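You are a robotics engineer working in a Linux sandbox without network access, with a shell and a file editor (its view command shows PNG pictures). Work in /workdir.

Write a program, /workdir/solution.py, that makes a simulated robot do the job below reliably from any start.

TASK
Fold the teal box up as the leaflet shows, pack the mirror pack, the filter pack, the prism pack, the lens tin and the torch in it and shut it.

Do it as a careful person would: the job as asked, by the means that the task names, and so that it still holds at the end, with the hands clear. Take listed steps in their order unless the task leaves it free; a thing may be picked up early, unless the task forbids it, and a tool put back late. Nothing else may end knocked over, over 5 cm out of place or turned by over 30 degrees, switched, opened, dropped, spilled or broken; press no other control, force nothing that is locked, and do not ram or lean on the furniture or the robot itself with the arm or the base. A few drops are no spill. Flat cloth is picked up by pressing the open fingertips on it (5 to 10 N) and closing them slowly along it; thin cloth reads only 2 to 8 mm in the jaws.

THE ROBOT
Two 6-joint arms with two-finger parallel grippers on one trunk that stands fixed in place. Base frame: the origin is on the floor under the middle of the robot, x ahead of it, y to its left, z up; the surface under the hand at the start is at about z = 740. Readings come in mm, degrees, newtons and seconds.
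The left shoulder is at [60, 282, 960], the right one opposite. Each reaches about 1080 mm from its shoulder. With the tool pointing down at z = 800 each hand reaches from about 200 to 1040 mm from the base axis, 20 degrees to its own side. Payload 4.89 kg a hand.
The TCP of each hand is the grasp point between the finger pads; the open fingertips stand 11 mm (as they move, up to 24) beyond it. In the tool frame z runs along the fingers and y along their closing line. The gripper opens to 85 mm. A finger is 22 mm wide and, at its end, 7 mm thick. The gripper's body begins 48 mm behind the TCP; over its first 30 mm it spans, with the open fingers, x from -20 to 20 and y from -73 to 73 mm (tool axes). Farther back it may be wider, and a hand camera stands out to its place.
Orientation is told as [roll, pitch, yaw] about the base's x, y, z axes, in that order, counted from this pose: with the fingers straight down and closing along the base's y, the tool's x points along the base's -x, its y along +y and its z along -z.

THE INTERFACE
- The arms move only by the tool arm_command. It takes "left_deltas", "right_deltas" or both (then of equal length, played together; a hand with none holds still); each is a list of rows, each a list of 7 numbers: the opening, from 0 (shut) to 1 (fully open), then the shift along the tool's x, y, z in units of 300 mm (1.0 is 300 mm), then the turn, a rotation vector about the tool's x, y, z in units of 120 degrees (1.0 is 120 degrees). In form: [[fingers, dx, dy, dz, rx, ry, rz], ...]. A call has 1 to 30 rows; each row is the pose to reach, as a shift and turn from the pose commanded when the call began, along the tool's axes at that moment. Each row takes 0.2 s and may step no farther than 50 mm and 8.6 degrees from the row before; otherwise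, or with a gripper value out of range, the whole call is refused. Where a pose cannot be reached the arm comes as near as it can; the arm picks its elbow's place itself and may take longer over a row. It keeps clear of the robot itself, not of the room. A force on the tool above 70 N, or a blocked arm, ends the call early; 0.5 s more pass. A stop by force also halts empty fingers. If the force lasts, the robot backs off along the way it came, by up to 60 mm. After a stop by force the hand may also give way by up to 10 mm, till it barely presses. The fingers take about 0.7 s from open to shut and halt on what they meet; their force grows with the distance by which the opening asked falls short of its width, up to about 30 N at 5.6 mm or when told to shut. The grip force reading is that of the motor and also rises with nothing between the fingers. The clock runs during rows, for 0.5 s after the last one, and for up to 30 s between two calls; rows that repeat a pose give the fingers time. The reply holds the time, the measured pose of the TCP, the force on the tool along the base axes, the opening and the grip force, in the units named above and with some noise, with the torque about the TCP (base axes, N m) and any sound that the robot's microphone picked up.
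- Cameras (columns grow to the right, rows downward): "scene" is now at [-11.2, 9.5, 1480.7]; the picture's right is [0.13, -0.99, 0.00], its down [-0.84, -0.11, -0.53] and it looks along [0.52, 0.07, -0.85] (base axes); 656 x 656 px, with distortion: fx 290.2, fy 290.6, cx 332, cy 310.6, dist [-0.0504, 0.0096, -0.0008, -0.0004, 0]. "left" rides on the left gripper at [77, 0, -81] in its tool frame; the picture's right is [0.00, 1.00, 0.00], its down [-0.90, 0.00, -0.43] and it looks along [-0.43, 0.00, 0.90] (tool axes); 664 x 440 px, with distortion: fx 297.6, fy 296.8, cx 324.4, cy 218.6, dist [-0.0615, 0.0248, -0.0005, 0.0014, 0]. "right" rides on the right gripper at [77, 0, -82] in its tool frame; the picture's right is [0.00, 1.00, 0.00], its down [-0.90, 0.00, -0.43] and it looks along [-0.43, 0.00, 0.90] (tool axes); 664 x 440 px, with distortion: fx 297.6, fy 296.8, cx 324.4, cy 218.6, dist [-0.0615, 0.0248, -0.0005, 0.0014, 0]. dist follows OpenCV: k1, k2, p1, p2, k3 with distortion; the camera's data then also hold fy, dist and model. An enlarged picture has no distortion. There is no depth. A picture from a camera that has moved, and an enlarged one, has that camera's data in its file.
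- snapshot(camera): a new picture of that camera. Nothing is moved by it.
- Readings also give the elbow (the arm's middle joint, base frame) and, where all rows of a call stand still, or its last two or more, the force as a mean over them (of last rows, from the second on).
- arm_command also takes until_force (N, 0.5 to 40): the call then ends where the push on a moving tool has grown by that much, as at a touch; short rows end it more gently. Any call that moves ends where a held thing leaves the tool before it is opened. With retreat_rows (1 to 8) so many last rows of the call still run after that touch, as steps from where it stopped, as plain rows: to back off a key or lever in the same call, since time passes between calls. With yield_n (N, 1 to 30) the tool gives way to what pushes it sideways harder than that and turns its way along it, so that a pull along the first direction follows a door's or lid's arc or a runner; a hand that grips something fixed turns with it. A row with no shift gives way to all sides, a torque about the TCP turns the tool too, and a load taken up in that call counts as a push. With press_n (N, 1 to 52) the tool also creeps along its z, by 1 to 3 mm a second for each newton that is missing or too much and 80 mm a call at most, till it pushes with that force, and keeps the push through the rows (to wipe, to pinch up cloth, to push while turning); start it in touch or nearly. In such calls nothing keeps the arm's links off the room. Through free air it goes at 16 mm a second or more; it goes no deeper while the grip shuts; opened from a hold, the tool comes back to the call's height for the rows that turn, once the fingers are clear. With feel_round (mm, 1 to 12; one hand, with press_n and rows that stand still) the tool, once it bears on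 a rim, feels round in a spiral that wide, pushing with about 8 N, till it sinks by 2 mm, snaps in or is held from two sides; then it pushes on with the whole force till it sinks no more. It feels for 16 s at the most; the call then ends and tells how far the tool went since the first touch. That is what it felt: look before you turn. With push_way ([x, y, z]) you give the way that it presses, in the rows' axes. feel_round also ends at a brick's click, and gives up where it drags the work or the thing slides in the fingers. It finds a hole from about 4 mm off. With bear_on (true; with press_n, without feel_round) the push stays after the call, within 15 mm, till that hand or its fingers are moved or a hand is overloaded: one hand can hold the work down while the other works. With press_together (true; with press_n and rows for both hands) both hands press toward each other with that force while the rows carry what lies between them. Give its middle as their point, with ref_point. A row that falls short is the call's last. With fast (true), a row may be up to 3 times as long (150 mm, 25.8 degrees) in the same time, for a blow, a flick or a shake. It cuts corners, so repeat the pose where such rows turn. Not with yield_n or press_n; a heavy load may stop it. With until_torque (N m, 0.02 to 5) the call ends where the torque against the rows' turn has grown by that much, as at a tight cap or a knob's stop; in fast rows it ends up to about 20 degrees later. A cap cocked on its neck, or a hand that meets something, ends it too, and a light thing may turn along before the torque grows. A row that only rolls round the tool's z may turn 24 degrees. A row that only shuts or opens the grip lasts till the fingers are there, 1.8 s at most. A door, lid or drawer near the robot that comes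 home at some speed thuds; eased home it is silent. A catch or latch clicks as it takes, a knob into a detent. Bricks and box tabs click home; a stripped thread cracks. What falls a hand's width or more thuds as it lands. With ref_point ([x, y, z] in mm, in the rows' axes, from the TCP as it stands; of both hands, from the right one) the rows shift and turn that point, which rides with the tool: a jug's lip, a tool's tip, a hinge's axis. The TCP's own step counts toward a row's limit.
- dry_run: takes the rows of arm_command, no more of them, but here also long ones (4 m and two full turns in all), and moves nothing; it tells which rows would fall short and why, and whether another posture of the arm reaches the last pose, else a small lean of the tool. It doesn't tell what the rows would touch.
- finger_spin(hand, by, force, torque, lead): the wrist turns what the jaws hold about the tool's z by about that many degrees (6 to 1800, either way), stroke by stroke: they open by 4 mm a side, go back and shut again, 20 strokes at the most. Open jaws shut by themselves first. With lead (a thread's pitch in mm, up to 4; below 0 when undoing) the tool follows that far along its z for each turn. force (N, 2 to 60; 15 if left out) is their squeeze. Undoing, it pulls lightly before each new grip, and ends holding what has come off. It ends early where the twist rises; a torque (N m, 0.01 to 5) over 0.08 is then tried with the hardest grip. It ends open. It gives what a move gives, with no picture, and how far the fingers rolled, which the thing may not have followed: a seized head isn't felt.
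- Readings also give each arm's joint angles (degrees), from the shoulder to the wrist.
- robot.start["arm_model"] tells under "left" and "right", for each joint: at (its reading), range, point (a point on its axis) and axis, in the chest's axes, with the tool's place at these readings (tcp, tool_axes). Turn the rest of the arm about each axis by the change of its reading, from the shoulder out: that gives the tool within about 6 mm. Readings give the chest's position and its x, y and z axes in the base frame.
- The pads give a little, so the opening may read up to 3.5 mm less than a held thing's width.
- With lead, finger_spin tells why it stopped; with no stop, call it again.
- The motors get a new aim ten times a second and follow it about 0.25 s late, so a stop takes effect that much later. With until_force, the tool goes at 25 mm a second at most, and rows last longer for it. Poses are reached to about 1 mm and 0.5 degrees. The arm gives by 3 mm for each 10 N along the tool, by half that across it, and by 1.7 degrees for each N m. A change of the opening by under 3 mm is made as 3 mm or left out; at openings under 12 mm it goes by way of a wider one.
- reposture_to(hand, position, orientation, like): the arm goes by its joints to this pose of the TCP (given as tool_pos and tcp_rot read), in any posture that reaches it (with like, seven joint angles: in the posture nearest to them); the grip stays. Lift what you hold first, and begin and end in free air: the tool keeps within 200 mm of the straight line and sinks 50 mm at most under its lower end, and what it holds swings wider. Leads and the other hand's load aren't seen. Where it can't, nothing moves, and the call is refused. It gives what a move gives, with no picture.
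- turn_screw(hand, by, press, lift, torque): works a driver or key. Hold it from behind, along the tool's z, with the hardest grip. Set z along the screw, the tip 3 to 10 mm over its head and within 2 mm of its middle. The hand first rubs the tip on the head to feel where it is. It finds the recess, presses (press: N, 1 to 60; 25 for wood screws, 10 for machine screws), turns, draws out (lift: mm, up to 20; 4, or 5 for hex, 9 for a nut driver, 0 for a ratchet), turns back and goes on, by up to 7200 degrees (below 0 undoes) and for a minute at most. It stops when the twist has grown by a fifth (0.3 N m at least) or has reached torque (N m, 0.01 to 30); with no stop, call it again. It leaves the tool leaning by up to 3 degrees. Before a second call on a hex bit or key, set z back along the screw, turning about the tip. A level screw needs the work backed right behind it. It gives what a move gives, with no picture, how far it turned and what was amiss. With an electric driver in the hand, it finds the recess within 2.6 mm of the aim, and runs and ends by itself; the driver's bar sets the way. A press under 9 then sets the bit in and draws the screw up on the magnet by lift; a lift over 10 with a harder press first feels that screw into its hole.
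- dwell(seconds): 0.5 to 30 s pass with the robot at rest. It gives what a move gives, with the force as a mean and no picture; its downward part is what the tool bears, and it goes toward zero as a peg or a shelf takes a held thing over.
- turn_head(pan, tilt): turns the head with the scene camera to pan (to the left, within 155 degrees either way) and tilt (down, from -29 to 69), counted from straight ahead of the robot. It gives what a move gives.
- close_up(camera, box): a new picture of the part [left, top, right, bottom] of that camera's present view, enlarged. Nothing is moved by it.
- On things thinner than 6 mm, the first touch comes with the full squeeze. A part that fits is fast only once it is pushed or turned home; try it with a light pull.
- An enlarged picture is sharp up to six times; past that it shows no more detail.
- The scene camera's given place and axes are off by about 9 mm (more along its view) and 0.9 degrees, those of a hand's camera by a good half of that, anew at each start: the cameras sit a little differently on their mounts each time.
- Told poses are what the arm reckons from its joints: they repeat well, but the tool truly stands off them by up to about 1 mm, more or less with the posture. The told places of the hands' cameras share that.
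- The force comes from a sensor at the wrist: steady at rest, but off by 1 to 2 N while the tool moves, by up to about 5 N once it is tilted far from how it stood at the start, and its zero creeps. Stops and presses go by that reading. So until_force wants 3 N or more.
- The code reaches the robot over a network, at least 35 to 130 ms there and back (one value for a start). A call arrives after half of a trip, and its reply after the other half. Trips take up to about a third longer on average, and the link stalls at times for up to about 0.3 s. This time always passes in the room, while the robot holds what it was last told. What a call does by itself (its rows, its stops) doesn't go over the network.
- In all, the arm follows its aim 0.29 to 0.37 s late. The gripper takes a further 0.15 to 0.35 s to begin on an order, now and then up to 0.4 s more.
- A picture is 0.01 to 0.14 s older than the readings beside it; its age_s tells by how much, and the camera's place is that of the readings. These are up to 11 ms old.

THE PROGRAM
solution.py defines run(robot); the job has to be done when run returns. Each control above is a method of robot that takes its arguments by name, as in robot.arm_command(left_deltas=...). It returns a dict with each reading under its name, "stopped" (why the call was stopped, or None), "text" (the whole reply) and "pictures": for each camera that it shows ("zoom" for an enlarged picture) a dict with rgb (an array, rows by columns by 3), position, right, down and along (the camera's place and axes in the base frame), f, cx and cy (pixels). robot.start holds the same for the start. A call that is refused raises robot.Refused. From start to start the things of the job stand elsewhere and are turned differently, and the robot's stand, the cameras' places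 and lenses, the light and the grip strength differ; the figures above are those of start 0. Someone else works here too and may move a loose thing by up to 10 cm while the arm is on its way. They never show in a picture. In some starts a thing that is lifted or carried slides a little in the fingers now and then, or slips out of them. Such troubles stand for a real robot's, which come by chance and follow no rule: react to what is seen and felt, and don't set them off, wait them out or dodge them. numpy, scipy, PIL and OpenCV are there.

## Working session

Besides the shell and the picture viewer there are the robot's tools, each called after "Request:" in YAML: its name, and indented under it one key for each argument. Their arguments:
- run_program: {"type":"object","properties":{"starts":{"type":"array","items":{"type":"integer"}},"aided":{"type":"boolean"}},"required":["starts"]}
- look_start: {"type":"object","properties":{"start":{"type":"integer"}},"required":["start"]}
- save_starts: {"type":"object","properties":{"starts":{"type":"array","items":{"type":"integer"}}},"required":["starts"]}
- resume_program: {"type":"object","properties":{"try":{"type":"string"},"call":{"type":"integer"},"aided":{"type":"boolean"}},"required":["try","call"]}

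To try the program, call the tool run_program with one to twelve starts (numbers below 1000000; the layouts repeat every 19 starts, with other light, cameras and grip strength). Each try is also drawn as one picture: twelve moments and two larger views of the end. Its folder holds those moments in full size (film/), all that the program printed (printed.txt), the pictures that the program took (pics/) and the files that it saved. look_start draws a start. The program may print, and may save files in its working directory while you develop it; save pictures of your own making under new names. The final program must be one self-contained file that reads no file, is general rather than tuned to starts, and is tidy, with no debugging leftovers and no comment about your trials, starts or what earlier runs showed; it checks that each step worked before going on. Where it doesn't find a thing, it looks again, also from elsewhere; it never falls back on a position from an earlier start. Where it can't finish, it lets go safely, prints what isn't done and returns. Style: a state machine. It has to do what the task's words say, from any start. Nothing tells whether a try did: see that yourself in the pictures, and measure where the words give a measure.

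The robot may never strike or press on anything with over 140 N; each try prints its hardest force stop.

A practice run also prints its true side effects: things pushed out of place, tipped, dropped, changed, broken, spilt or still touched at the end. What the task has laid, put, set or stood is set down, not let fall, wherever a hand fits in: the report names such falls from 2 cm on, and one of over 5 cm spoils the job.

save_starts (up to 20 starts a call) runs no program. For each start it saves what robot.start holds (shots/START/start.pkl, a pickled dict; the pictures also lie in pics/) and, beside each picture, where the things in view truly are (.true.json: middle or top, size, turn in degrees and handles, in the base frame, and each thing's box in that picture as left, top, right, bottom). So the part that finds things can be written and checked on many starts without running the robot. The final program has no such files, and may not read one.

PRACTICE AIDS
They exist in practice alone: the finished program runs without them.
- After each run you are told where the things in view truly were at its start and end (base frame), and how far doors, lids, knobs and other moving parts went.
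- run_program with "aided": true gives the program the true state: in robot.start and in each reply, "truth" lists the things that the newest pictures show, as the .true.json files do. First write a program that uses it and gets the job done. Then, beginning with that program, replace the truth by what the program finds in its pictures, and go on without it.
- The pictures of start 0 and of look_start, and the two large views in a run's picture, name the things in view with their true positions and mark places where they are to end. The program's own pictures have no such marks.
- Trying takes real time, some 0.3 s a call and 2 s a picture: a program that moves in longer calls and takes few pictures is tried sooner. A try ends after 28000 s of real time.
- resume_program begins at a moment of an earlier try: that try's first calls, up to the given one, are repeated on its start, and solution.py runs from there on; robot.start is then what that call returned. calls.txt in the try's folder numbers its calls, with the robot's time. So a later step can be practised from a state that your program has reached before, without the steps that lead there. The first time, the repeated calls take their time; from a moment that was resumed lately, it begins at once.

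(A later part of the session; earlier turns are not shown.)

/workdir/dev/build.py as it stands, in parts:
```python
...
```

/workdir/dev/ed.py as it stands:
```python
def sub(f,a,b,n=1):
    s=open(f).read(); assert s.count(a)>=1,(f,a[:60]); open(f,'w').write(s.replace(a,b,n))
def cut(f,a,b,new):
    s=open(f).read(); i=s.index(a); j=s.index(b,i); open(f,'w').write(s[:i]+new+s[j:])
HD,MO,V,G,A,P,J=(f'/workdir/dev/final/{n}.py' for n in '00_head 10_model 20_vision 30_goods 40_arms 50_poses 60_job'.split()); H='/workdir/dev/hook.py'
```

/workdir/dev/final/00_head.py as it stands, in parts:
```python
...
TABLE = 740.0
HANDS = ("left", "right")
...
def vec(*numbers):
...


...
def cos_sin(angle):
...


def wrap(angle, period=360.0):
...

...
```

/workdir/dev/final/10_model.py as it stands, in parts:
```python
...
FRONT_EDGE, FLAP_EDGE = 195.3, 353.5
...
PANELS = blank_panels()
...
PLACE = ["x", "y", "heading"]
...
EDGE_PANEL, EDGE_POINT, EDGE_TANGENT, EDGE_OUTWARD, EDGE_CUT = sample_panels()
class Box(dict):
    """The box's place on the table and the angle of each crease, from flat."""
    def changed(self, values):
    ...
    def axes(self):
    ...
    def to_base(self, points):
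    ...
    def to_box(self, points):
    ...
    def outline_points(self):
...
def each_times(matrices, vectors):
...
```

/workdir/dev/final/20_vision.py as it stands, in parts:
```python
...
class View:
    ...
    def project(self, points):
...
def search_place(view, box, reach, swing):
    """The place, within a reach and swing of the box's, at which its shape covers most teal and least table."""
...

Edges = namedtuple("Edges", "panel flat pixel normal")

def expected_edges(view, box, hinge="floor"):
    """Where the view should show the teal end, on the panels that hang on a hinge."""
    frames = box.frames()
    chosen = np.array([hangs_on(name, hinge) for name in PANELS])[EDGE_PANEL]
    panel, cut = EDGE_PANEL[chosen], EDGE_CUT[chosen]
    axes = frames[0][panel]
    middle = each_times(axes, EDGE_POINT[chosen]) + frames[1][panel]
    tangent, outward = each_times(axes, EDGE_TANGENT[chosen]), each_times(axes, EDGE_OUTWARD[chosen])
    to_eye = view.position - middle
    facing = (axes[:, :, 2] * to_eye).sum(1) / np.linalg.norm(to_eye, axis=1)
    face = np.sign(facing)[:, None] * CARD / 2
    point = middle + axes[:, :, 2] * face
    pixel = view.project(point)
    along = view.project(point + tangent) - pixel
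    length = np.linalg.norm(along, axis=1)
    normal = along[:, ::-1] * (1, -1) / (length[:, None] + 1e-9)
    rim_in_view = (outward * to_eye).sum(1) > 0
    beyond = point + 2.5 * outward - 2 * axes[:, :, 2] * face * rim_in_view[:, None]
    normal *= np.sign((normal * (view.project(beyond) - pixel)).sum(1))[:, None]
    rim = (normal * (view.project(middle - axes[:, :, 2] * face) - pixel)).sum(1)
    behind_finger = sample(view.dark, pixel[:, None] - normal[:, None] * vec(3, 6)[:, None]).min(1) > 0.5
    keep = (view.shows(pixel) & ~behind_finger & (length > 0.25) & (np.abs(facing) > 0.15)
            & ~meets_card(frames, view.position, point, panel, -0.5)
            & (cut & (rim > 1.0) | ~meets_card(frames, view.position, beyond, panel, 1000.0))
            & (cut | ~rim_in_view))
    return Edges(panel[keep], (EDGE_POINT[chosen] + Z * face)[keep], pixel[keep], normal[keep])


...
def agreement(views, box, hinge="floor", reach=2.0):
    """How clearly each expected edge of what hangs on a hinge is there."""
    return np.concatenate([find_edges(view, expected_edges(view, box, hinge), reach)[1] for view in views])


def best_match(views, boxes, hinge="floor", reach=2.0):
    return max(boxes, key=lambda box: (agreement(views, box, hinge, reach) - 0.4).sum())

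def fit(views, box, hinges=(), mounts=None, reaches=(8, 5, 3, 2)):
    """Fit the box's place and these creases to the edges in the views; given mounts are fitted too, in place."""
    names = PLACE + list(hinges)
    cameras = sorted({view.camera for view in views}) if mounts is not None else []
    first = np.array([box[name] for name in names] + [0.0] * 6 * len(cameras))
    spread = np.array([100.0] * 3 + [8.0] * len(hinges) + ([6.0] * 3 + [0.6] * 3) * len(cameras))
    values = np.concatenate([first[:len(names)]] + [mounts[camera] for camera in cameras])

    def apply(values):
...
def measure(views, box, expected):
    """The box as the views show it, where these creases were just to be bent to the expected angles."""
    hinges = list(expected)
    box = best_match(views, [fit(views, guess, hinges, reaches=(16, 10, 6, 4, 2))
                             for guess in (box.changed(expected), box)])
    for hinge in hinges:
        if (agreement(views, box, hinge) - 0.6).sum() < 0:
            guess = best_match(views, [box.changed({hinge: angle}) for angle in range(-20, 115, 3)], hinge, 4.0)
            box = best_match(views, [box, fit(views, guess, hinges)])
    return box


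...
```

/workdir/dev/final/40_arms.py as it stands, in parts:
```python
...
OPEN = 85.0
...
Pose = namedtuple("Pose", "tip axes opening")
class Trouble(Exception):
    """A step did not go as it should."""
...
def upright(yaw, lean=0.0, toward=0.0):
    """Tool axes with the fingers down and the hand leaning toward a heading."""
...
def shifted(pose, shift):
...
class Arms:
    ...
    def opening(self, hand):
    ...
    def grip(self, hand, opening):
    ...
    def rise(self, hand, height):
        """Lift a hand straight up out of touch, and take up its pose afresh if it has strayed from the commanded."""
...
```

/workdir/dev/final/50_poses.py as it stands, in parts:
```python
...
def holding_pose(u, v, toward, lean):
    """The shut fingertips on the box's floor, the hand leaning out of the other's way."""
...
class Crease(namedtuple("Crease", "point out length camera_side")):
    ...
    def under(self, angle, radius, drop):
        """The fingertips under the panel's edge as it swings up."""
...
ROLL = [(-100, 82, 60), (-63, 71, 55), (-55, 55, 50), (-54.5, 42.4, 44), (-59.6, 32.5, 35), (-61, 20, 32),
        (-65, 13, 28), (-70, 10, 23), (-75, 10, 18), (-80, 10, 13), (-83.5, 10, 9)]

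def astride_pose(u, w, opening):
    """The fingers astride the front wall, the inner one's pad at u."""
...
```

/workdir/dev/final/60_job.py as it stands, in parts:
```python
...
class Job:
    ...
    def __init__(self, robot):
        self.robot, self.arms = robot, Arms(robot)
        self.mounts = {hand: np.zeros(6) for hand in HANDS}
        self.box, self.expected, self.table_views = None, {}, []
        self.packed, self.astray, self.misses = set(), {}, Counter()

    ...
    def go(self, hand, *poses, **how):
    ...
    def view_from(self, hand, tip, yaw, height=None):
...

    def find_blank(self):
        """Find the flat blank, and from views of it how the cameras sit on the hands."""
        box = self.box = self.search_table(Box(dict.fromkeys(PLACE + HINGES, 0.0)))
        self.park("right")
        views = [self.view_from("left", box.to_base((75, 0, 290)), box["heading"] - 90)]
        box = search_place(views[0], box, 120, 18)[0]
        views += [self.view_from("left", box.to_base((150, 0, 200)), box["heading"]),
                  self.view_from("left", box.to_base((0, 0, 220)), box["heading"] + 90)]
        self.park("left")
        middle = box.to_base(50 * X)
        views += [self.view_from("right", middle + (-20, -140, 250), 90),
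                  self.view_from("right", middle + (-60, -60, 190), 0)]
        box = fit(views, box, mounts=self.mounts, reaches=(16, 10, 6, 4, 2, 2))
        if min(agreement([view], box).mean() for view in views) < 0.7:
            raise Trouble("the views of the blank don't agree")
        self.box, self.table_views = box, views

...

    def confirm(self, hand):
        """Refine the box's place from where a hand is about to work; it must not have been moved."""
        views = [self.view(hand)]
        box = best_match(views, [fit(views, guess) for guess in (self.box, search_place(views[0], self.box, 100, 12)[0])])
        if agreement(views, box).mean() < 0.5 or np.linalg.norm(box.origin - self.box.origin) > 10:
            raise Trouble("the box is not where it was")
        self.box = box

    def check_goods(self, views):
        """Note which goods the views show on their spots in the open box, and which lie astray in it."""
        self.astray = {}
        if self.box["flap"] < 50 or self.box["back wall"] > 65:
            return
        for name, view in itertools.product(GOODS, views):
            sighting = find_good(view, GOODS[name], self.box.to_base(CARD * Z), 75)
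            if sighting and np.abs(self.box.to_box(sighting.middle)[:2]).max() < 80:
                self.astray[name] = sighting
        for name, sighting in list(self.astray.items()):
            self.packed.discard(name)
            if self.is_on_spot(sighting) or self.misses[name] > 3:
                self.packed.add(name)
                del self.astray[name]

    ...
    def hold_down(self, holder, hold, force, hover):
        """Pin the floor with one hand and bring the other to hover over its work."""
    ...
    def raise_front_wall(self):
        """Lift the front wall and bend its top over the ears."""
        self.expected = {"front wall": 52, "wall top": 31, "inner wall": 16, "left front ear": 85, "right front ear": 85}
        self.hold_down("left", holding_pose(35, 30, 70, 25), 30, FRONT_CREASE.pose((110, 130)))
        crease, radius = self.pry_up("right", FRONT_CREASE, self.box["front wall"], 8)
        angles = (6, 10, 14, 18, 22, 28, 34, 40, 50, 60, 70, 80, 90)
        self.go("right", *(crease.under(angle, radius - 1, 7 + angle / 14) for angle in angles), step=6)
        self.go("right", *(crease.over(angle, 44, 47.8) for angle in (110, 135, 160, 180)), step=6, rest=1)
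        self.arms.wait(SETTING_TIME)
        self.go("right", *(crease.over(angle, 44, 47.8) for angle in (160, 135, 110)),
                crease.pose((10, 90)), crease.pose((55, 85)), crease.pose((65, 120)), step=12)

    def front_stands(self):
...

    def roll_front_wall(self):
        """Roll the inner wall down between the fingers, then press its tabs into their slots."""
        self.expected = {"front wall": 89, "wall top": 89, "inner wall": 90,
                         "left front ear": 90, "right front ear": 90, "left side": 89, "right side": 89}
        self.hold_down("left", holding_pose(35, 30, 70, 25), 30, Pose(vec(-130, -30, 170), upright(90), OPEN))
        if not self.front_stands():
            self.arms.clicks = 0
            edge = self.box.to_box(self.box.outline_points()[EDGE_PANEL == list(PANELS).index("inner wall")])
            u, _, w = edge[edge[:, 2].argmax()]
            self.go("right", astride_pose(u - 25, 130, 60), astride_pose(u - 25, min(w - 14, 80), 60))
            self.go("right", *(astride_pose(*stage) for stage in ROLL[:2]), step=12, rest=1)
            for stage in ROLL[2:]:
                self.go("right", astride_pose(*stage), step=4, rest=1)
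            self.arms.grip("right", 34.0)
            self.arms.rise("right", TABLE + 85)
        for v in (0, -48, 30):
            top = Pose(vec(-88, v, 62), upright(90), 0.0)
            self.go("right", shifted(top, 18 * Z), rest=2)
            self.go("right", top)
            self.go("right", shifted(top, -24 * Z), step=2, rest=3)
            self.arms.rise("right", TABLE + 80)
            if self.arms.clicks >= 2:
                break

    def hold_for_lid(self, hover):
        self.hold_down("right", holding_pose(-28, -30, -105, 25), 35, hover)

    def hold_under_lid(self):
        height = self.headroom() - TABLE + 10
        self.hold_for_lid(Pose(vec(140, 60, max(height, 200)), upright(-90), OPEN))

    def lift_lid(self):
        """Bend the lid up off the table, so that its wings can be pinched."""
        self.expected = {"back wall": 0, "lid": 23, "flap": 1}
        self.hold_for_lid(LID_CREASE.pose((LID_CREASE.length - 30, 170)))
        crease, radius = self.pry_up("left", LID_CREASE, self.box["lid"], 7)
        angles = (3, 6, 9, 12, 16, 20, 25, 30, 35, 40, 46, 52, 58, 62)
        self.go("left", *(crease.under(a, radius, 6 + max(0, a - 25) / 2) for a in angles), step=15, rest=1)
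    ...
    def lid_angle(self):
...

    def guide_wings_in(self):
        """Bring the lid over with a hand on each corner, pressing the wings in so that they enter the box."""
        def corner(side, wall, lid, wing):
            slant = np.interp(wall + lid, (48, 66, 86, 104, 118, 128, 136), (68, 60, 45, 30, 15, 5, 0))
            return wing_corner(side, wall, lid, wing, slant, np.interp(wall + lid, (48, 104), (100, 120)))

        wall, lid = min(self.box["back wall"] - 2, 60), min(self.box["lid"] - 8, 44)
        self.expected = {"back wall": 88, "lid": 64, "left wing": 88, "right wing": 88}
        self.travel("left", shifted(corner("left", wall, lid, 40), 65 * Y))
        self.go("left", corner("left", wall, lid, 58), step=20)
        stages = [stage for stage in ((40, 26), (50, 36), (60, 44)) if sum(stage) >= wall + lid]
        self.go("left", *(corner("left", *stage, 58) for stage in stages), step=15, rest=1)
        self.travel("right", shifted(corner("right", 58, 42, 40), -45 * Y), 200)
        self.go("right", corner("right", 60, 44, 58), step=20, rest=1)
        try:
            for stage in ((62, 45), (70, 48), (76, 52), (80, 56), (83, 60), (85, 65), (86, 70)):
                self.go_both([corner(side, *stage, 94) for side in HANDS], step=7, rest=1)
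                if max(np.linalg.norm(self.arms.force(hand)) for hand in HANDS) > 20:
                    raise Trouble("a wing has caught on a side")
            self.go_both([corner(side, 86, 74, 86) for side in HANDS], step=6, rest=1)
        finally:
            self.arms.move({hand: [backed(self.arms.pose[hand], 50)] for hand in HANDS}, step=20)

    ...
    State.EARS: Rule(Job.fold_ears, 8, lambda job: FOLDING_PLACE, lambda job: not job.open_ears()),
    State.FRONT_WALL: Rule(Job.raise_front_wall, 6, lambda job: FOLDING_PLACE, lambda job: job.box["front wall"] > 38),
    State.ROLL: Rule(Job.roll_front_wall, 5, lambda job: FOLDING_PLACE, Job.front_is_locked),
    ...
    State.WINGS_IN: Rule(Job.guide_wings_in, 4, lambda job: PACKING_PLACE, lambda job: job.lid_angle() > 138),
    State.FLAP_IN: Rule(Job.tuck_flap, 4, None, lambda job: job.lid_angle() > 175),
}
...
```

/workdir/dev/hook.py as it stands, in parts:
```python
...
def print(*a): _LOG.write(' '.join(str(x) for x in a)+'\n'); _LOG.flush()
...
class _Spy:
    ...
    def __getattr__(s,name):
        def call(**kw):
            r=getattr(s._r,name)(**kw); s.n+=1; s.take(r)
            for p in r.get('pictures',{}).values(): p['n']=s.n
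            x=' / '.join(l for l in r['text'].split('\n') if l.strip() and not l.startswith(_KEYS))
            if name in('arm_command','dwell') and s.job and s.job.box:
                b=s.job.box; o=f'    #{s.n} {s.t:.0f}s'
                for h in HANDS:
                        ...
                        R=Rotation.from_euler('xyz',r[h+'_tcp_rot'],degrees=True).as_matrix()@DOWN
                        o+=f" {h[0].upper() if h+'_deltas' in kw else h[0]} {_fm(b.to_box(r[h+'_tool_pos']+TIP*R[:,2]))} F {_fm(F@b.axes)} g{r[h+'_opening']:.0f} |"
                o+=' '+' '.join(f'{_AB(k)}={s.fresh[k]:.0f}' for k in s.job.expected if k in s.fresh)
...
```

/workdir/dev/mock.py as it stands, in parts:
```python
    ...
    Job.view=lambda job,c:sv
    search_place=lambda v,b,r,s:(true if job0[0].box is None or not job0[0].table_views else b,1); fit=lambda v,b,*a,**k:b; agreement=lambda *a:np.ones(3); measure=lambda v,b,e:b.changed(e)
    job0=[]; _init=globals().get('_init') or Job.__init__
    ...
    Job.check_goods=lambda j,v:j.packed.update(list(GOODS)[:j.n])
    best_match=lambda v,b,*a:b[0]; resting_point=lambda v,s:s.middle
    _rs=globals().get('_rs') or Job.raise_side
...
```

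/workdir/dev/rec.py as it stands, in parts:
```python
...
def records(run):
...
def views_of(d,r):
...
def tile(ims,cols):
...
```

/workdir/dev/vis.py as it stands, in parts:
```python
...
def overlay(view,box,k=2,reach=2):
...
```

```bash
cd /workdir && f() { awk -v a="$2" -v b="$3" '$0~a{c=1} c&&$0~b{exit} c' runs/$1/log.txt | sed -e 's/ !! stopped in row[^:]*:/ !!/' -e 's/ lfe=[0-9]*//; s/ rfe=[0-9]*//; s/ [lr]s=[0-9]*//g; s/ l [0-9.,-]* F [0-9.,-]* g0 |//' | cut -c1-${4:-130}; }; f 043_start11 "== raise_front" "inspect:" | tail -52; echo; f 043_start2 "== roll_front" "#17[6-9]"; echo;  f 043_start18 "== roll_front" "#18[6-9]"
```

```text
    #156 389s R -214.0,-0.3,-1.0 F -0.1,0.2,-0.3 g85 | fw=0 wt=0 iw=-0 @517,289
    #157 391s R -213.8,0.1,-13.0 F -0.3,-0.0,0.7 g85 | fw=0 wt=0 iw=-0 @517,289 !! the force on the tool changed by as much as was
    #158 392s R -215.2,-0.2,-12.3 F -0.0,0.6,2.1 g85 | fw=0 wt=0 iw=-0 @517,289
    #159 394s R -209.6,-0.1,-12.8 F -6.5,-0.2,2.9 g85 | fw=-0 wt=0 iw=-0 @517,289
    #160 395s R -209.4,-0.1,-12.9 F -5.9,-0.6,3.1 g85 | fw=-0 wt=0 iw=-0 @517,289
    #161 397s R -208.7,-1.4,-10.7 F -6.4,-0.9,0.7 g85 | fw=2 wt=1 iw=0 @518,289
    #162 399s R -208.1,-0.3,-10.8 F -3.8,1.9,0.1 g85 | fw=2 wt=1 iw=1 @518,289
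    #163 402s R -205.0,-0.5,-12.8 F -5.2,-1.6,1.6 g85 | fw=2 wt=1 iw=1 @518,289
    #164 406s R -159.9,-0.1,58.3 F -3.8,0.9,1.1 g85 | fw=28 wt=33 iw=14 @519,290
    #165 409s R -104.4,0.3,73.0 F -2.1,0.5,2.2 g85 | fw=71 wt=31 iw=9 @519,290
    #166 413s R -58.9,0.4,40.8 F -2.8,-0.7,8.0 g86 | fw=91 wt=57 iw=33 @519,290
    #167 423s r -58.8,0.4,40.4 F -1.7,0.2,7.4 g86 | fw=91 wt=60 iw=30 @519,290
    #168 428s R -167.3,-0.4,106.1 F 0.2,0.0,-0.5 g85 | fw=52 wt=33 iw=15 @519,290
    #169 430s R -167.3,0.3,129.4 F 0.3,0.0,-0.2 g85 | fw=52 wt=33 iw=15 @519,290
    #170 433s R -74.8,-350.4,188.9 F 0.1,0.1,-0.6 g85 | fw=52 wt=33 @519,290
    #171 435s L 35.4,29.9,229.0 F 0.9,-0.2,-0.9 g0 | wt=33 iw=15 @519,290
    #172 437s L 116.8,24.8,240.1 F 1.0,-0.1,-0.7 g85 | iw=15 @519,290
    #174 441s L -6.6,-0.6,239.7 F 0.9,0.6,-0.2 g85 | fw=52 wt=33 iw=15 @519,290
  INSPECT #175 441s cpu0.2 x=519.1(+0.1) y=289.6(-0.4) heading=0.1(+0.1) fw=51.1(-0.7) wt=31.7(-1.5) iw=18.0(+2.7).2(-0.6).0(+1.2)
== roll_front_wall  #175 441s
    #176 446s L 35.3,30.0,66.7 F 0.3,0.4,0.1 g0 | fw=52 wt=33 iw=15 @519,290
    #177 448s R -129.6,-29.8,169.2 F -0.2,-0.6,-0.4 g85 | fw=52 wt=33 iw=15 @519,290
    #178 453s L 35.9,29.8,7.4 F 1.2,0.7,0.2 g0 | fw=52 wt=33 iw=15 @519,290 !! the force on the tool changed by as much as was ask
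    #179 454s L 35.8,29.8,6.8 F -5.8,-1.6,28.4 g0 | fw=52 wt=33 iw=15 @519,290
  CONFIRM #180 454s cpu0.1 x=518.7(-0.3) y=289.4(-0.6) heading=0.2(+0.2) agree 68.6   
    #181 456s R -169.5,-9.4,74.4 F 0.1,-0.2,0.2 g60 | fw=52 wt=33 iw=15 @519,290
    #182 458s R -91.6,-9.5,66.9 F -1.8,-0.1,0.6 g55 | fw=90 wt=43 iw=18 @519,290
    #183 460s R -80.0,-9.6,52.8 F -0.8,-0.7,2.8 g50 | fw=91 wt=58 iw=27 @519,290
    #184 462s R -76.3,-9.7,42.1 F 0.2,1.0,5.5 g46 | fw=91 wt=65 iw=40 @519,290
    #185 463s R -76.7,-9.9,33.1 F 0.4,-0.0,4.2 g36 | fw=90 wt=85 iw=38 @519,290
    #186 465s R -76.7,-9.8,20.5 F 1.8,-0.8,4.4 g32 | fw=90 wt=97 iw=42 @519,290
    #187 467s R -79.0,-9.7,12.3 F 2.4,-0.3,1.4 g28 | fw=89 wt=97 iw=56 @520,290
    #188 469s R -80.5,-9.3,10.5 F 4.7,1.6,1.3 g24 | fw=89 wt=97 iw=61 @520,290
    #189 470s R -81.0,-9.4,10.7 F 9.2,-0.3,1.2 g23 | fw=89 wt=94 iw=65 @520,290
    #190 472s R -83.2,-9.5,11.6 F 12.1,0.1,0.8 g20 | fw=89 wt=83 iw=83 @519,290
    #191 474s R -85.3,-9.2,12.0 F 9.7,1.8,2.5 g15 | fw=89 wt=73 iw=99 @519,290
    #192 476s R -85.2,-9.5,12.3 F 1.8,0.3,0.6 g34 | fw=88 wt=71 iw=87 @519,290
    #193 478s R -88.9,-10.1,84.5 F 0.2,-0.1,-0.5 g34 | fw=52 wt=55 iw=54 @519,290
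    #194 479s R -88.6,-0.2,79.6 F 0.2,-0.6,0.3 g0 | fw=52 wt=55 iw=54 @520,290
    #195 480s R -88.6,0.4,62.2 F 0.1,-0.4,0.5 g0 | fw=52 wt=55 iw=54 @520,290
    #196 484s R -86.6,0.1,50.2 F -0.7,-7.4,25.4 g0 | fw=52 wt=59 iw=63 @520,290
    #197 486s R -88.4,0.3,79.3 F 0.1,-0.0,-0.4 g0 | fw=52 wt=55 iw=54 @520,290
    #198 487s R -88.3,-47.8,79.5 F 0.0,0.3,-0.2 g0 | fw=52 wt=55 iw=54 @520,290
    #199 488s R -89.3,-48.0,61.6 F 0.2,-0.3,0.2 g0 | fw=52 wt=55 iw=54 @520,290
    #200 492s R -86.7,-47.2,50.1 F 0.9,-4.4,25.5 g0 | fw=51 wt=59 iw=63 @520,290
    #201 493s R -88.7,-48.0,79.1 F 0.5,-0.1,-0.5 g0 | fw=51 wt=55 iw=54 @520,290
    #202 495s R -88.4,30.3,79.6 F -0.0,-0.4,0.0 g0 | fw=51 wt=55 iw=54 @520,290
    #203 496s R -88.4,30.2,62.2 F -0.4,-0.3,0.0 g0 | fw=51 wt=55 iw=54 @520,290
    #204 500s R -86.4,30.7,50.0 F -1.2,-4.4,23.8 g0 | fw=51 wt=59 iw=63 @520,290
    #205 501s R -88.6,29.8,79.3 F -0.2,-0.3,-0.6 g0 | fw=51 wt=55 iw=54 @520,290
    #206 502s R -88.1,30.1,98.4 F 0.3,-0.0,-0.5 g0 | fw=51 wt=55 iw=54 @520,290 !! right hand out of reach, approached as far as t
  INSPECT #206 502s cpu0.0 x=518.7(-1.3) y=289.4(-0.6) heading=0.2(+0.2) fw=51.1(-0.1) wt=31.7(-23.3) iw=18.0(-36.4).1(-1.3).2(-3.

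== roll_front_wall  #160 404s
    #161 409s L 35.7,29.7,67.4 F -0.2,0.2,-0.5 g0 | fw=51 wt=45 iw=2 @522,292
    #162 413s R -131.3,-30.2,171.1 F -0.3,1.3,0.8 g85 | fw=51 wt=45 iw=2 @522,292
    #163 417s L 35.6,29.5,7.5 F 0.3,0.1,0.5 g0 | fw=51 wt=45 iw=2 @522,292 !! the force on the tool changed by as much as was aske
    #164 418s L 35.5,29.6,6.9 F -6.3,-2.3,28.3 g0 | fw=51 wt=45 iw=2 @522,292
  CONFIRM #165 418s cpu0.1 x=524.6(+2.6) y=290.3(-1.7) heading=-0.1(-0.1) agree 64.3   
    #166 420s R -172.3,-10.0,76.4 F 0.1,1.4,0.9 g60 | fw=51 wt=45 iw=2 @522,292
    #167 423s R -93.1,-9.4,67.7 F -1.0,0.3,1.8 g55 | fw=88 wt=59 iw=4 @522,292
    #168 425s R -82.0,-9.4,53.4 F -0.0,0.9,3.1 g50 | fw=90 wt=75 iw=8 @522,292
    #169 426s R -78.5,-9.1,41.9 F 0.9,1.7,3.8 g44 | fw=90 wt=91 iw=10 @522,292
    #170 428s R -79.1,-9.1,35.8 F -1.7,1.6,2.8 g36 | fw=88 wt=98 iw=19 @522,292 !! the held thing left the tool; the commanded pos
    #171 429s R -78.6,-9.1,34.9 F -4.7,1.5,8.4 g36 | fw=88 wt=98 iw=19 @522,292
    #172 431s R -78.6,-9.0,23.0 F -5.0,1.2,9.4 g33 | fw=90 wt=98 iw=37 @523,292
    #173 432s R -80.0,-9.7,14.1 F -3.0,1.2,5.0 g30 | fw=90 wt=97 iw=52 @523,292
    #174 434s R -82.3,-9.8,11.8 F -2.6,0.7,6.5 g25 | fw=90 wt=97 iw=60 @523,292
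    #175 435s R -83.3,-9.6,11.8 F -0.5,1.7,4.4 g23 | fw=89 wt=96 iw=63 @523,292

== roll_front_wall  #164 422s
    #165 426s L 35.5,30.3,67.5 F 1.2,1.2,0.6 g0 | fw=52 wt=44 iw=3 @520,289
    #166 430s R -130.3,-30.1,169.7 F 0.2,-0.4,-0.4 g85 | fw=52 wt=44 iw=3 @520,289
    #167 434s L 35.9,30.2,7.5 F 1.5,0.9,0.8 g0 | fw=52 wt=44 iw=3 @520,289 !! the force on the tool changed by as much as was aske
    #168 435s L 35.7,30.2,6.7 F -5.6,-1.3,28.6 g0 | fw=52 wt=44 iw=3 @520,289
  CONFIRM #169 435s cpu0.1 x=519.9(-0.1) y=288.6(-0.4) heading=0.8(-0.2) agree 61.5   
    #170 437s R -168.6,-10.3,75.5 F -0.2,-0.5,0.5 g60 | fw=52 wt=44 iw=3 @520,289
    #171 440s R -91.8,-10.1,66.8 F -2.2,-0.1,1.0 g55 | fw=88 wt=58 iw=5 @520,289
    #172 442s R -80.9,-10.3,52.4 F -1.6,-0.1,3.1 g50 | fw=91 wt=74 iw=10 @520,289
    #173 444s R -77.7,-10.3,41.0 F -1.3,-0.2,4.3 g44 | fw=91 wt=91 iw=12 @521,289
    #174 445s R -77.7,-10.3,33.5 F -0.4,-0.5,6.3 g36 | fw=89 wt=98 iw=22 @521,289
    #175 447s R -77.3,-9.8,21.5 F -0.5,-0.5,5.8 g32 | fw=89 wt=98 iw=41 @521,289
    #176 448s R -79.6,-10.6,13.4 F 0.8,-0.0,4.7 g27 | fw=89 wt=98 iw=55 @521,289
    #177 451s R -81.9,-10.4,10.0 F 0.7,-1.6,4.1 g24 | fw=89 wt=94 iw=66 @521,289
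    #178 453s R -82.4,-10.5,10.4 F 3.5,0.6,3.9 g22 | fw=89 wt=88 iw=75 @521,289
    #179 454s R -85.5,-10.5,11.2 F 4.6,0.8,2.5 g16 | fw=89 wt=74 iw=97 @521,289
    #180 456s R -88.0,-10.5,10.4 F 1.4,1.1,-0.3 g10 | fw=90 wt=80 iw=100 @521,289 !! heard: click, click / stopped in row 2 (right
    #181 457s R -88.0,-10.5,10.4 F 1.6,-2.2,-0.5 g10 | fw=90 wt=80 iw=100 @521,289
    #182 459s R -87.8,-10.0,10.0 F -0.3,-0.5,-0.3 g34 | fw=90 wt=80 iw=98 @521,289
    #183 460s R -88.9,-10.2,85.2 F -0.0,-0.6,-0.3 g34 | fw=90 wt=80 iw=98 @521,289
    #184 462s R -88.5,0.1,79.7 F -0.5,-1.2,0.2 g0 | fw=90 wt=80 iw=98 @521,289
    #185 462s R -87.9,0.0,62.5 F -0.9,-0.9,0.1 g0 | fw=90 wt=80 iw=98 @521,289
```

```bash
cd /workdir && grep -E "CONFIRM|INSPECT" runs/043_start11/log.txt | tail -9 | cut -c1-170 | head -4; grep -E "CONFIRM" runs/043_start16/log.txt | tail -3; grep -E "FIND|mounts" runs/043_start5/log.txt | head -3; python3 - <<'EOF'
exec(open('/workdir/dev/rec.py').read())
ims=[]
d,D=records('043_start11'); r=[r for r in D if r['kind']=='confirm'][-1]; ims+=[overlay(v,Box({**r['after'],**r['truth']}),1) for v in views_of(d,r)]
d,D=records('043_start16'); r=[r for r in D if r['kind']=='confirm'][-1]; ims+=[overlay(v,Box({**r['after'],**r['truth']}),1) for v in views_of(d,r)]
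d,D=records('043_start5'); r=D[0]; vs=[v for v in views_of(d,r) if v.camera!='scene']; b=fit(vs,Box(r['after']),mounts={h:np.zeros(6) for h in HANDS},reaches=(16,10,6,4,2,2)); print([agreement([v],b).mean() for v in vs]); ims+=[overlay(v,b,1) for v in vs[:1]+vs[2:]]
Image.fromarray(tile(ims,2)).save('/tmp/m.png')
EOF
```

```text
  INSPECT #214 516s cpu0.6 x=520.3(+0.3) y=291.5(-0.5) heading=-0.1(-0.1) fw=51.9(+0.8) wt=54.5(-0.5) iw=53.0(-1.4) ls=87.5(+0.1) lfe=7.9(-77.3) rs=87.2(+0.1) rfe=45.4(-3
  CONFIRM #219 530s cpu0.1 x=520.3(+0.3) y=291.5(-0.5) heading=-0.1(-0.1) agree 45.7   
  INSPECT #227 545s cpu0.5 x=520.5(-0.5) y=292.7(-0.3) heading=-0.2(-0.2) fw=51.5(+0.4) wt=56.0(+1.0) iw=51.8(-2.6) ls=87.5(+0.1) lfe=9.0(-76.2) rs=87.3(+0.2) rfe=45.7(-3
  CONFIRM #232 558s cpu0.1 x=520.5(-0.5) y=292.7(-0.3) heading=-0.2(-0.2) agree 44.7   
  CONFIRM #747 1485s cpu0.1 x=448.6(-0.4) y=292.1(-1.9) heading=1.2(+0.2) agree 0.0   
  CONFIRM #771 1526s cpu0.1 x=448.6(-0.4) y=292.0(-2.0) heading=1.2(+0.2) agree 0.0   
  CONFIRM #795 1568s cpu0.1 x=448.5(-0.5) y=292.1(-1.9) heading=1.1(+0.1) agree 0.0   
  FIND_BLANK #17 34s cpu1.0 x=602.8(+90.8) y=406.2(+97.2) heading=-137.6(-176.6) agree 7.0,7.8,2.0,3.5,1.8   
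  mounts {'left': '12.7,-1.2,2.9,-0.5,-1.2,-0.3', 'right': '1.4,-3.8,-1.1,-0.0,-0.2,0.9'}
  FIND_BLANK #36 71s cpu0.6 x=598.1(+86.1) y=406.2(+97.2) heading=-137.2(-176.2) agree 3.3,7.5,8.7,6.5,2.1   
[np.float64(0.1516292702232566), np.float64(0.1657164381533269), np.float64(0.20708900721743703), np.float64(0.2007630578422246), np.float64(0.22854789110922047)]
```

View /tmp/m.png

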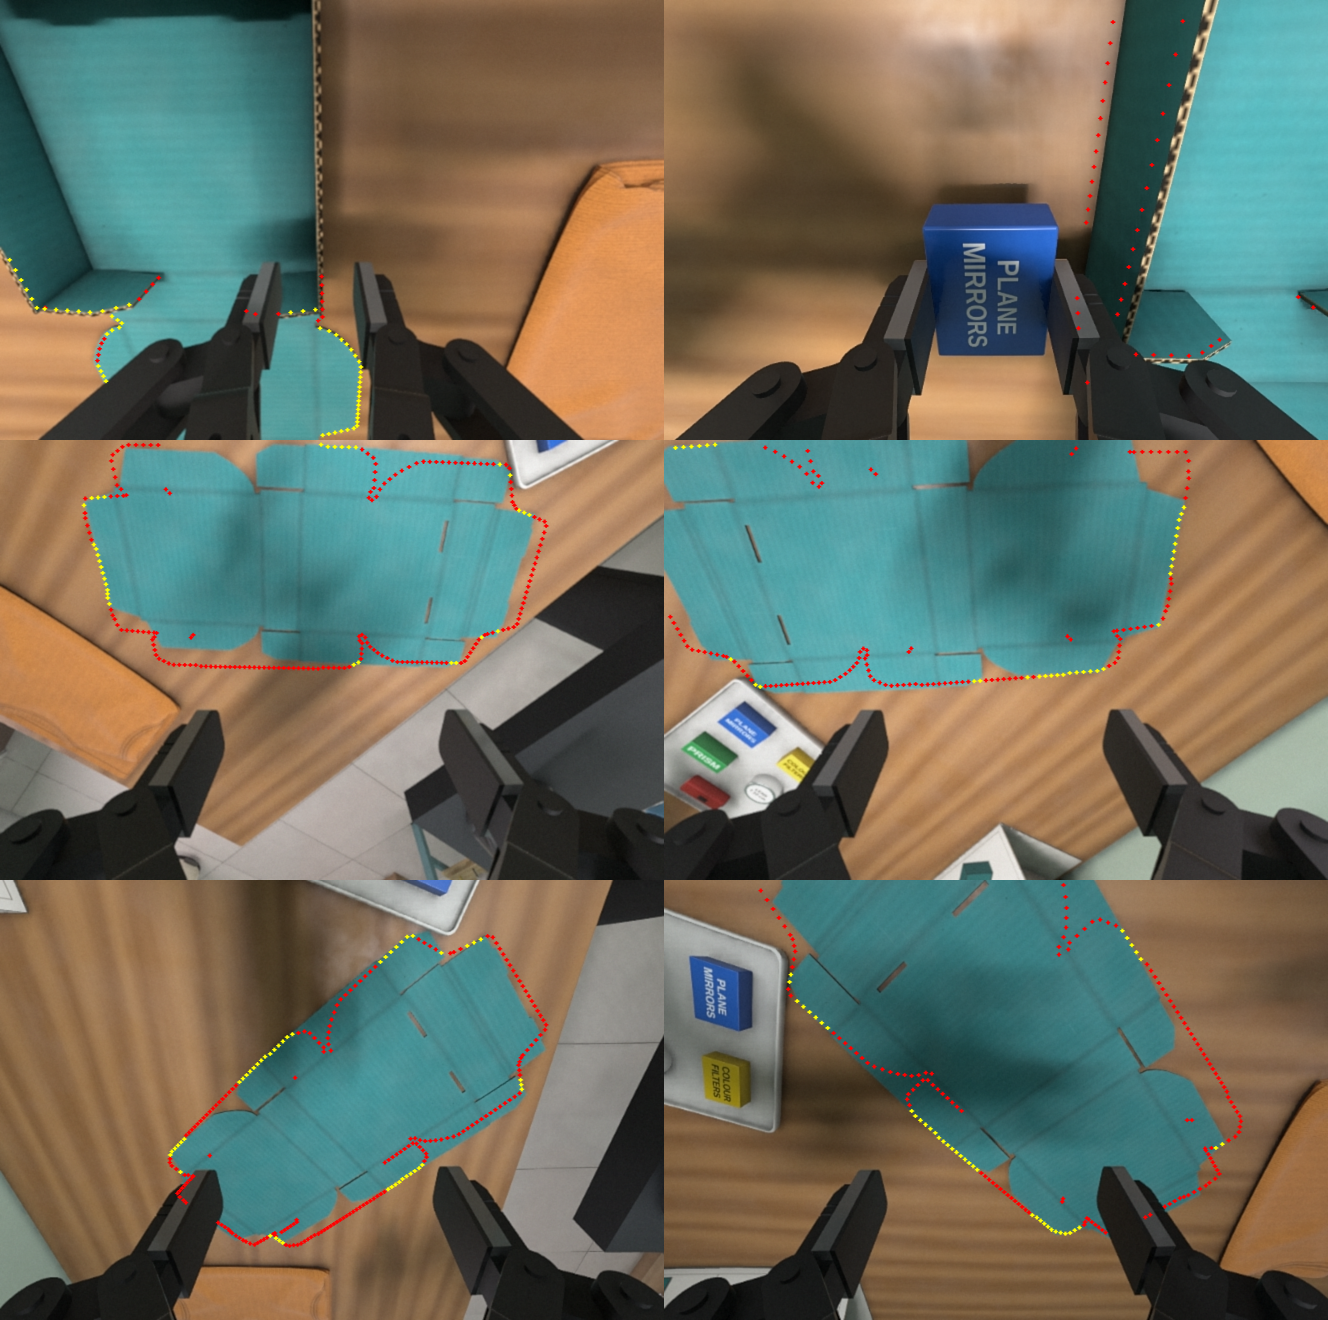

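```bash
cd /workdir && python3 - <<'EOF'
exec(open('/workdir/dev/ed.py').read())
sub(V,'''    rim = (normal * (view.project(middle - axes[:, :, 2] * face) - pixel)).sum(1)
''','''    rim = (normal * (view.project(middle - axes[:, :, 2] * face) - pixel)).sum(1)
    normal *= np.maximum(1, 300 / np.linalg.norm(to_eye, axis=1))[:, None]
''')
sub(V,'''Edges = namedtuple''','''# Points of panels and where a view shows them; the normals are a pixel long, and longer in close views.
Edges = namedtuple''')
sub(V,'''        return np.concatenate([
            (view.project(each_times(axes[edges.panel], edges.flat) + shifts[edges.panel]) * edges.normal).sum(1)
            for view, edges in zip(views, found)])
''','''        pixels = np.vstack([view.project(each_times(axes[edges.panel], edges.flat) + shifts[edges.panel])
                            for view, edges in zip(views, found)])
        normals = np.vstack([edges.normal for edges in found])
        return (pixels * normals).sum(1) / (normals ** 2).sum(1)
''')
sub(V,"def fit(views, box, hinges=(), mounts=None, reaches=(8, 5, 3, 2)):","def fit(views, box, hinges=(), mounts=None, reaches=(16, 10, 6, 4, 2, 2)):")
sub(V,'''[fit(views, guess, hinges, reaches=(16, 10, 6, 4, 2))
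                             for guess in (box.changed(expected), box)])''','''[fit(views, guess, hinges) for guess in (box.changed(expected), box)])''')
sub(V,"[box, fit(views, guess, hinges)]","[box, fit(views, guess, hinges, reaches=(6, 4, 2))]")
sub(J,'''        box = search_place(views[0], box, 120, 18)[0]
''','''        x, y, _ = box.to_base((FLAP_EDGE - FRONT_EDGE) * X)
        guesses = box, box.changed({"x": x, "y": y, "heading": wrap(box["heading"] + 180)})
        box = best_match(views, [fit(views, search_place(views[0], guess, 120, 18)[0]) for guess in guesses], reach=4.0)
''')
sub(J,"mounts=self.mounts, reaches=(16, 10, 6, 4, 2, 2))","mounts=self.mounts)")
sub(J,'''                  self.view_from("right", middle + (-60, -60, 190), 0)]''','''                  self.view_from("right", middle + (-60, -60, 190), 0),
                  self.view_from("right", box.to_base((-60, -80, 100)), 20)]''')
cut(J,'    def confirm(self','    def check_goods','''    def confirm(self, hand):
        """Check, from where a hand is about to work, that the box has not been moved."""
        views = [self.view(hand)]
        guesses = self.box, search_place(views[0], self.box, 100, 12)[0]
        near, far = (fit(views, guess, reaches=(8, 5, 3)) for guess in guesses)
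        box = far if agreement(views, far, reach=3.0).sum() > 1.3 * agreement(views, near, reach=3.0).sum() else near
        if agreement(views, box, reach=3.0).mean() < 0.25 or np.linalg.norm(box.origin - self.box.origin) > 10:
            raise Trouble("the box is not where it was")

''')
sub(J,'''{"front wall": 52, "wall top": 31, "inner wall": 16, "left front ear": 85, "right front ear": 85}''','''{"front wall": 52, "wall top": 31, "inner wall": 16}''')
sub(J,'''        self.go("right", *(crease.under(angle, radius - 1, 7 + angle / 14) for angle in angles), step=6)
''','''        radii = np.interp(angles, (6, 22), (radius, crease.length - 2))
        self.go("right", *(crease.under(a, radius, 6 + a / 12) for a, radius in zip(angles, radii)), step=6)
''')
sub(J,'job.box["front wall"] > 38','job.box["front wall"] > 30')
cut(J,'    def roll_front_wall','    def hold_for_lid','''    def roll_front_wall(self):
        """Roll the inner wall down between the fingers, then press its tabs into their slots."""
        self.expected = {"front wall": 89, "wall top": 89, "inner wall": 90}
        self.hold_down("left", holding_pose(35, 30, 70, 25), 35, Pose(vec(-130, -30, 170), upright(90), OPEN))
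        if not self.front_stands():
            self.roll_inner_wall()
        for v in (-10, -48, -10):
            top = Pose(vec(-88, v, 62), upright(90), 0.0)
            self.go("right", shifted(top, 18 * Z), rest=2)
            self.go("right", top)
            self.go("right", shifted(top, -24 * Z), step=2, rest=3)
            self.arms.rise("right", TABLE + 80)
            if self.arms.clicks >= 2:
                break

    def roll_inner_wall(self):
        """The tabs drag on the floor at the end, so the hand helps the fingers by pulling till the wall is shut."""
        self.arms.clicks = 0
        edge = self.box.to_box(self.box.outline_points()[EDGE_PANEL == list(PANELS).index("inner wall")])
        u, _, w = edge[edge[:, 2].argmax()]
        self.go("right", astride_pose(u - 25, 130, 60), astride_pose(u - 25, min(w - 14, 80), 60))
        self.go("right", *(astride_pose(*stage) for stage in ROLL[:2]), step=12, rest=1)
        for stage in ROLL[2:]:
            self.go("right", astride_pose(*stage), step=4, rest=1)
        for pull in (0, 2, 4, 6, 8, 10):
            self.go("right", astride_pose(-85.5 - pull, 9, 5), step=2, rest=4)
            if self.arms.opening("right") < 11:
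                break
        shut = self.arms.opening("right") < 12.5
        self.go("right", astride_pose(-85.5, 9, 5), step=2)
        self.arms.grip("right", 34.0)
        self.arms.rise("right", TABLE + 85)
        if not shut:
            raise Trouble("the inner wall doesn't go home")
        self.box = self.box.changed({f"{side} {part}": 89 for side in HANDS for part in ("side", "front ear")})

''')
sub(P,", (-80, 10, 13), (-83.5, 10, 9)]",", (-80, 10, 13)]")
sub(H,"g{r[h+'_opening']:.0f} |","g{r[h+'_opening']:.0f}/{r[h+'_finger_force']:.0f} |")
EOF
cat > dev/t_agree.py <<'EOF'
exec(open('/workdir/dev/rec.py').read())
A=[];E=[];rng=np.random.default_rng(0); miss=0; n=0
class J(Job):
    def __init__(s,v,b): s.v=v; s.box=b
    def view(s,h): return s.v
for run in sys.argv[1:]:
    d,D=records(run)
    for r in D:
        if r['kind']=='find_blank' or not r['views'] or r['call']>560: continue
        vs=[v for v in views_of(d,r) if v.camera!='scene']; T=Box({**r['after'],**r['truth']}); b0=Box(r['before'])
        if r['kind']=='inspect':
            b=measure(vs,b0,r['expected']); A.append((round(agreement(vs,b).mean(),2),run,r['call'])); E+=[(round(abs(b[k]-T[k]),1),k,run[4:],r['call']) for k in list(r['expected'])+PLACE[:2] if k not in('wall top','inner wall')]
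        else:
            try: J(vs[0],b0).confirm('x')
            except Trouble: print('false alarm',run,r['call'])
            a=rng.uniform(0,360); m=rng.uniform(20,100); n+=1
            try: J(vs[0],b0.changed({'x':b0['x']+m*cos_sin(a)[0],'y':b0['y']+m*cos_sin(a)[1]})).confirm('x'); miss+=1
            except Trouble: pass
print(sorted(A)[:4]); print([tuple(map(str,e)) for e in sorted(E)[-8:]]); print('missed moves',miss,'of',n)
EOF
python3 dev/t_agree.py 043_start{2,10,11,16,18} 041_start0 2>&1 | sed 's/np.float64//g'; grep -h "reach 25" runs/043*/log.txt | python3 -c "
import sys,re,numpy as np
E=[]
for l in sys.stdin:
    n=[float(x) for x in re.findall(r'-?\d+\.\d+',l)]
    if len(n)>=7: E.append((n[0]-n[-4],n[1]-n[-3],n[2]))
E=np.array(E); print(len(E),np.round(np.percentile(np.hypot(E[:,0],E[:,1]),[50,90,100]),1))"
```

```text
[((0.78), '043_start10', 545), ((0.78), '043_start18', 501), ((0.81), '043_start10', 497), ((0.82), '043_start10', 370)]
[('17.1', 'flap', 'start10', '545'), ('38.9', 'right front ear', 'start11', '240'), ('39.3', 'right front ear', 'start11', '214'), ('39.3', 'right front ear', 'start11', '227'), ('39.5', 'right front ear', 'start11', '253'), ('71.4', 'left front ear', 'start11', '253'), ('72.4', 'left front ear', 'start11', '240'), ('76.2', 'left front ear', 'start11', '227')]
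missed moves 6 of 104
45 [1.8 2.6 3.5]
```

```bash
cd /workdir && python3 - <<'EOF'
exec(open('/workdir/dev/ed.py').read())
sub(J,"lambda job: job.lid_angle() > 175)","Job.is_shut)")
sub(J,'''    def guide_wings_in''','''    def is_shut(self):
        return self.lid_angle() > 175 and self.box["flap"] > 45

    def guide_wings_in''')
sub('dev/mock.py',"agreement=lambda *a:np.ones(3)","agreement=lambda *a,**k:np.ones(3)")
sub('dev/mock.py',"best_match=lambda v,b,*a:b[0]","best_match=lambda v,b,*a,**k:b[0]")
EOF
python3 dev/mock.py 5 16 2 && python3 dev/build.py dev
```

```text
start 5 39
  first left left 0.0
The box is packed and shut.
  t 1036 calls 414
start 16 114
  first left right 0.0
The box is packed and shut.
  t 1039 calls 411
start 2 -18
  first left left 0.0
The box is packed and shut.
  t 1024 calls 404
1500 lines
```

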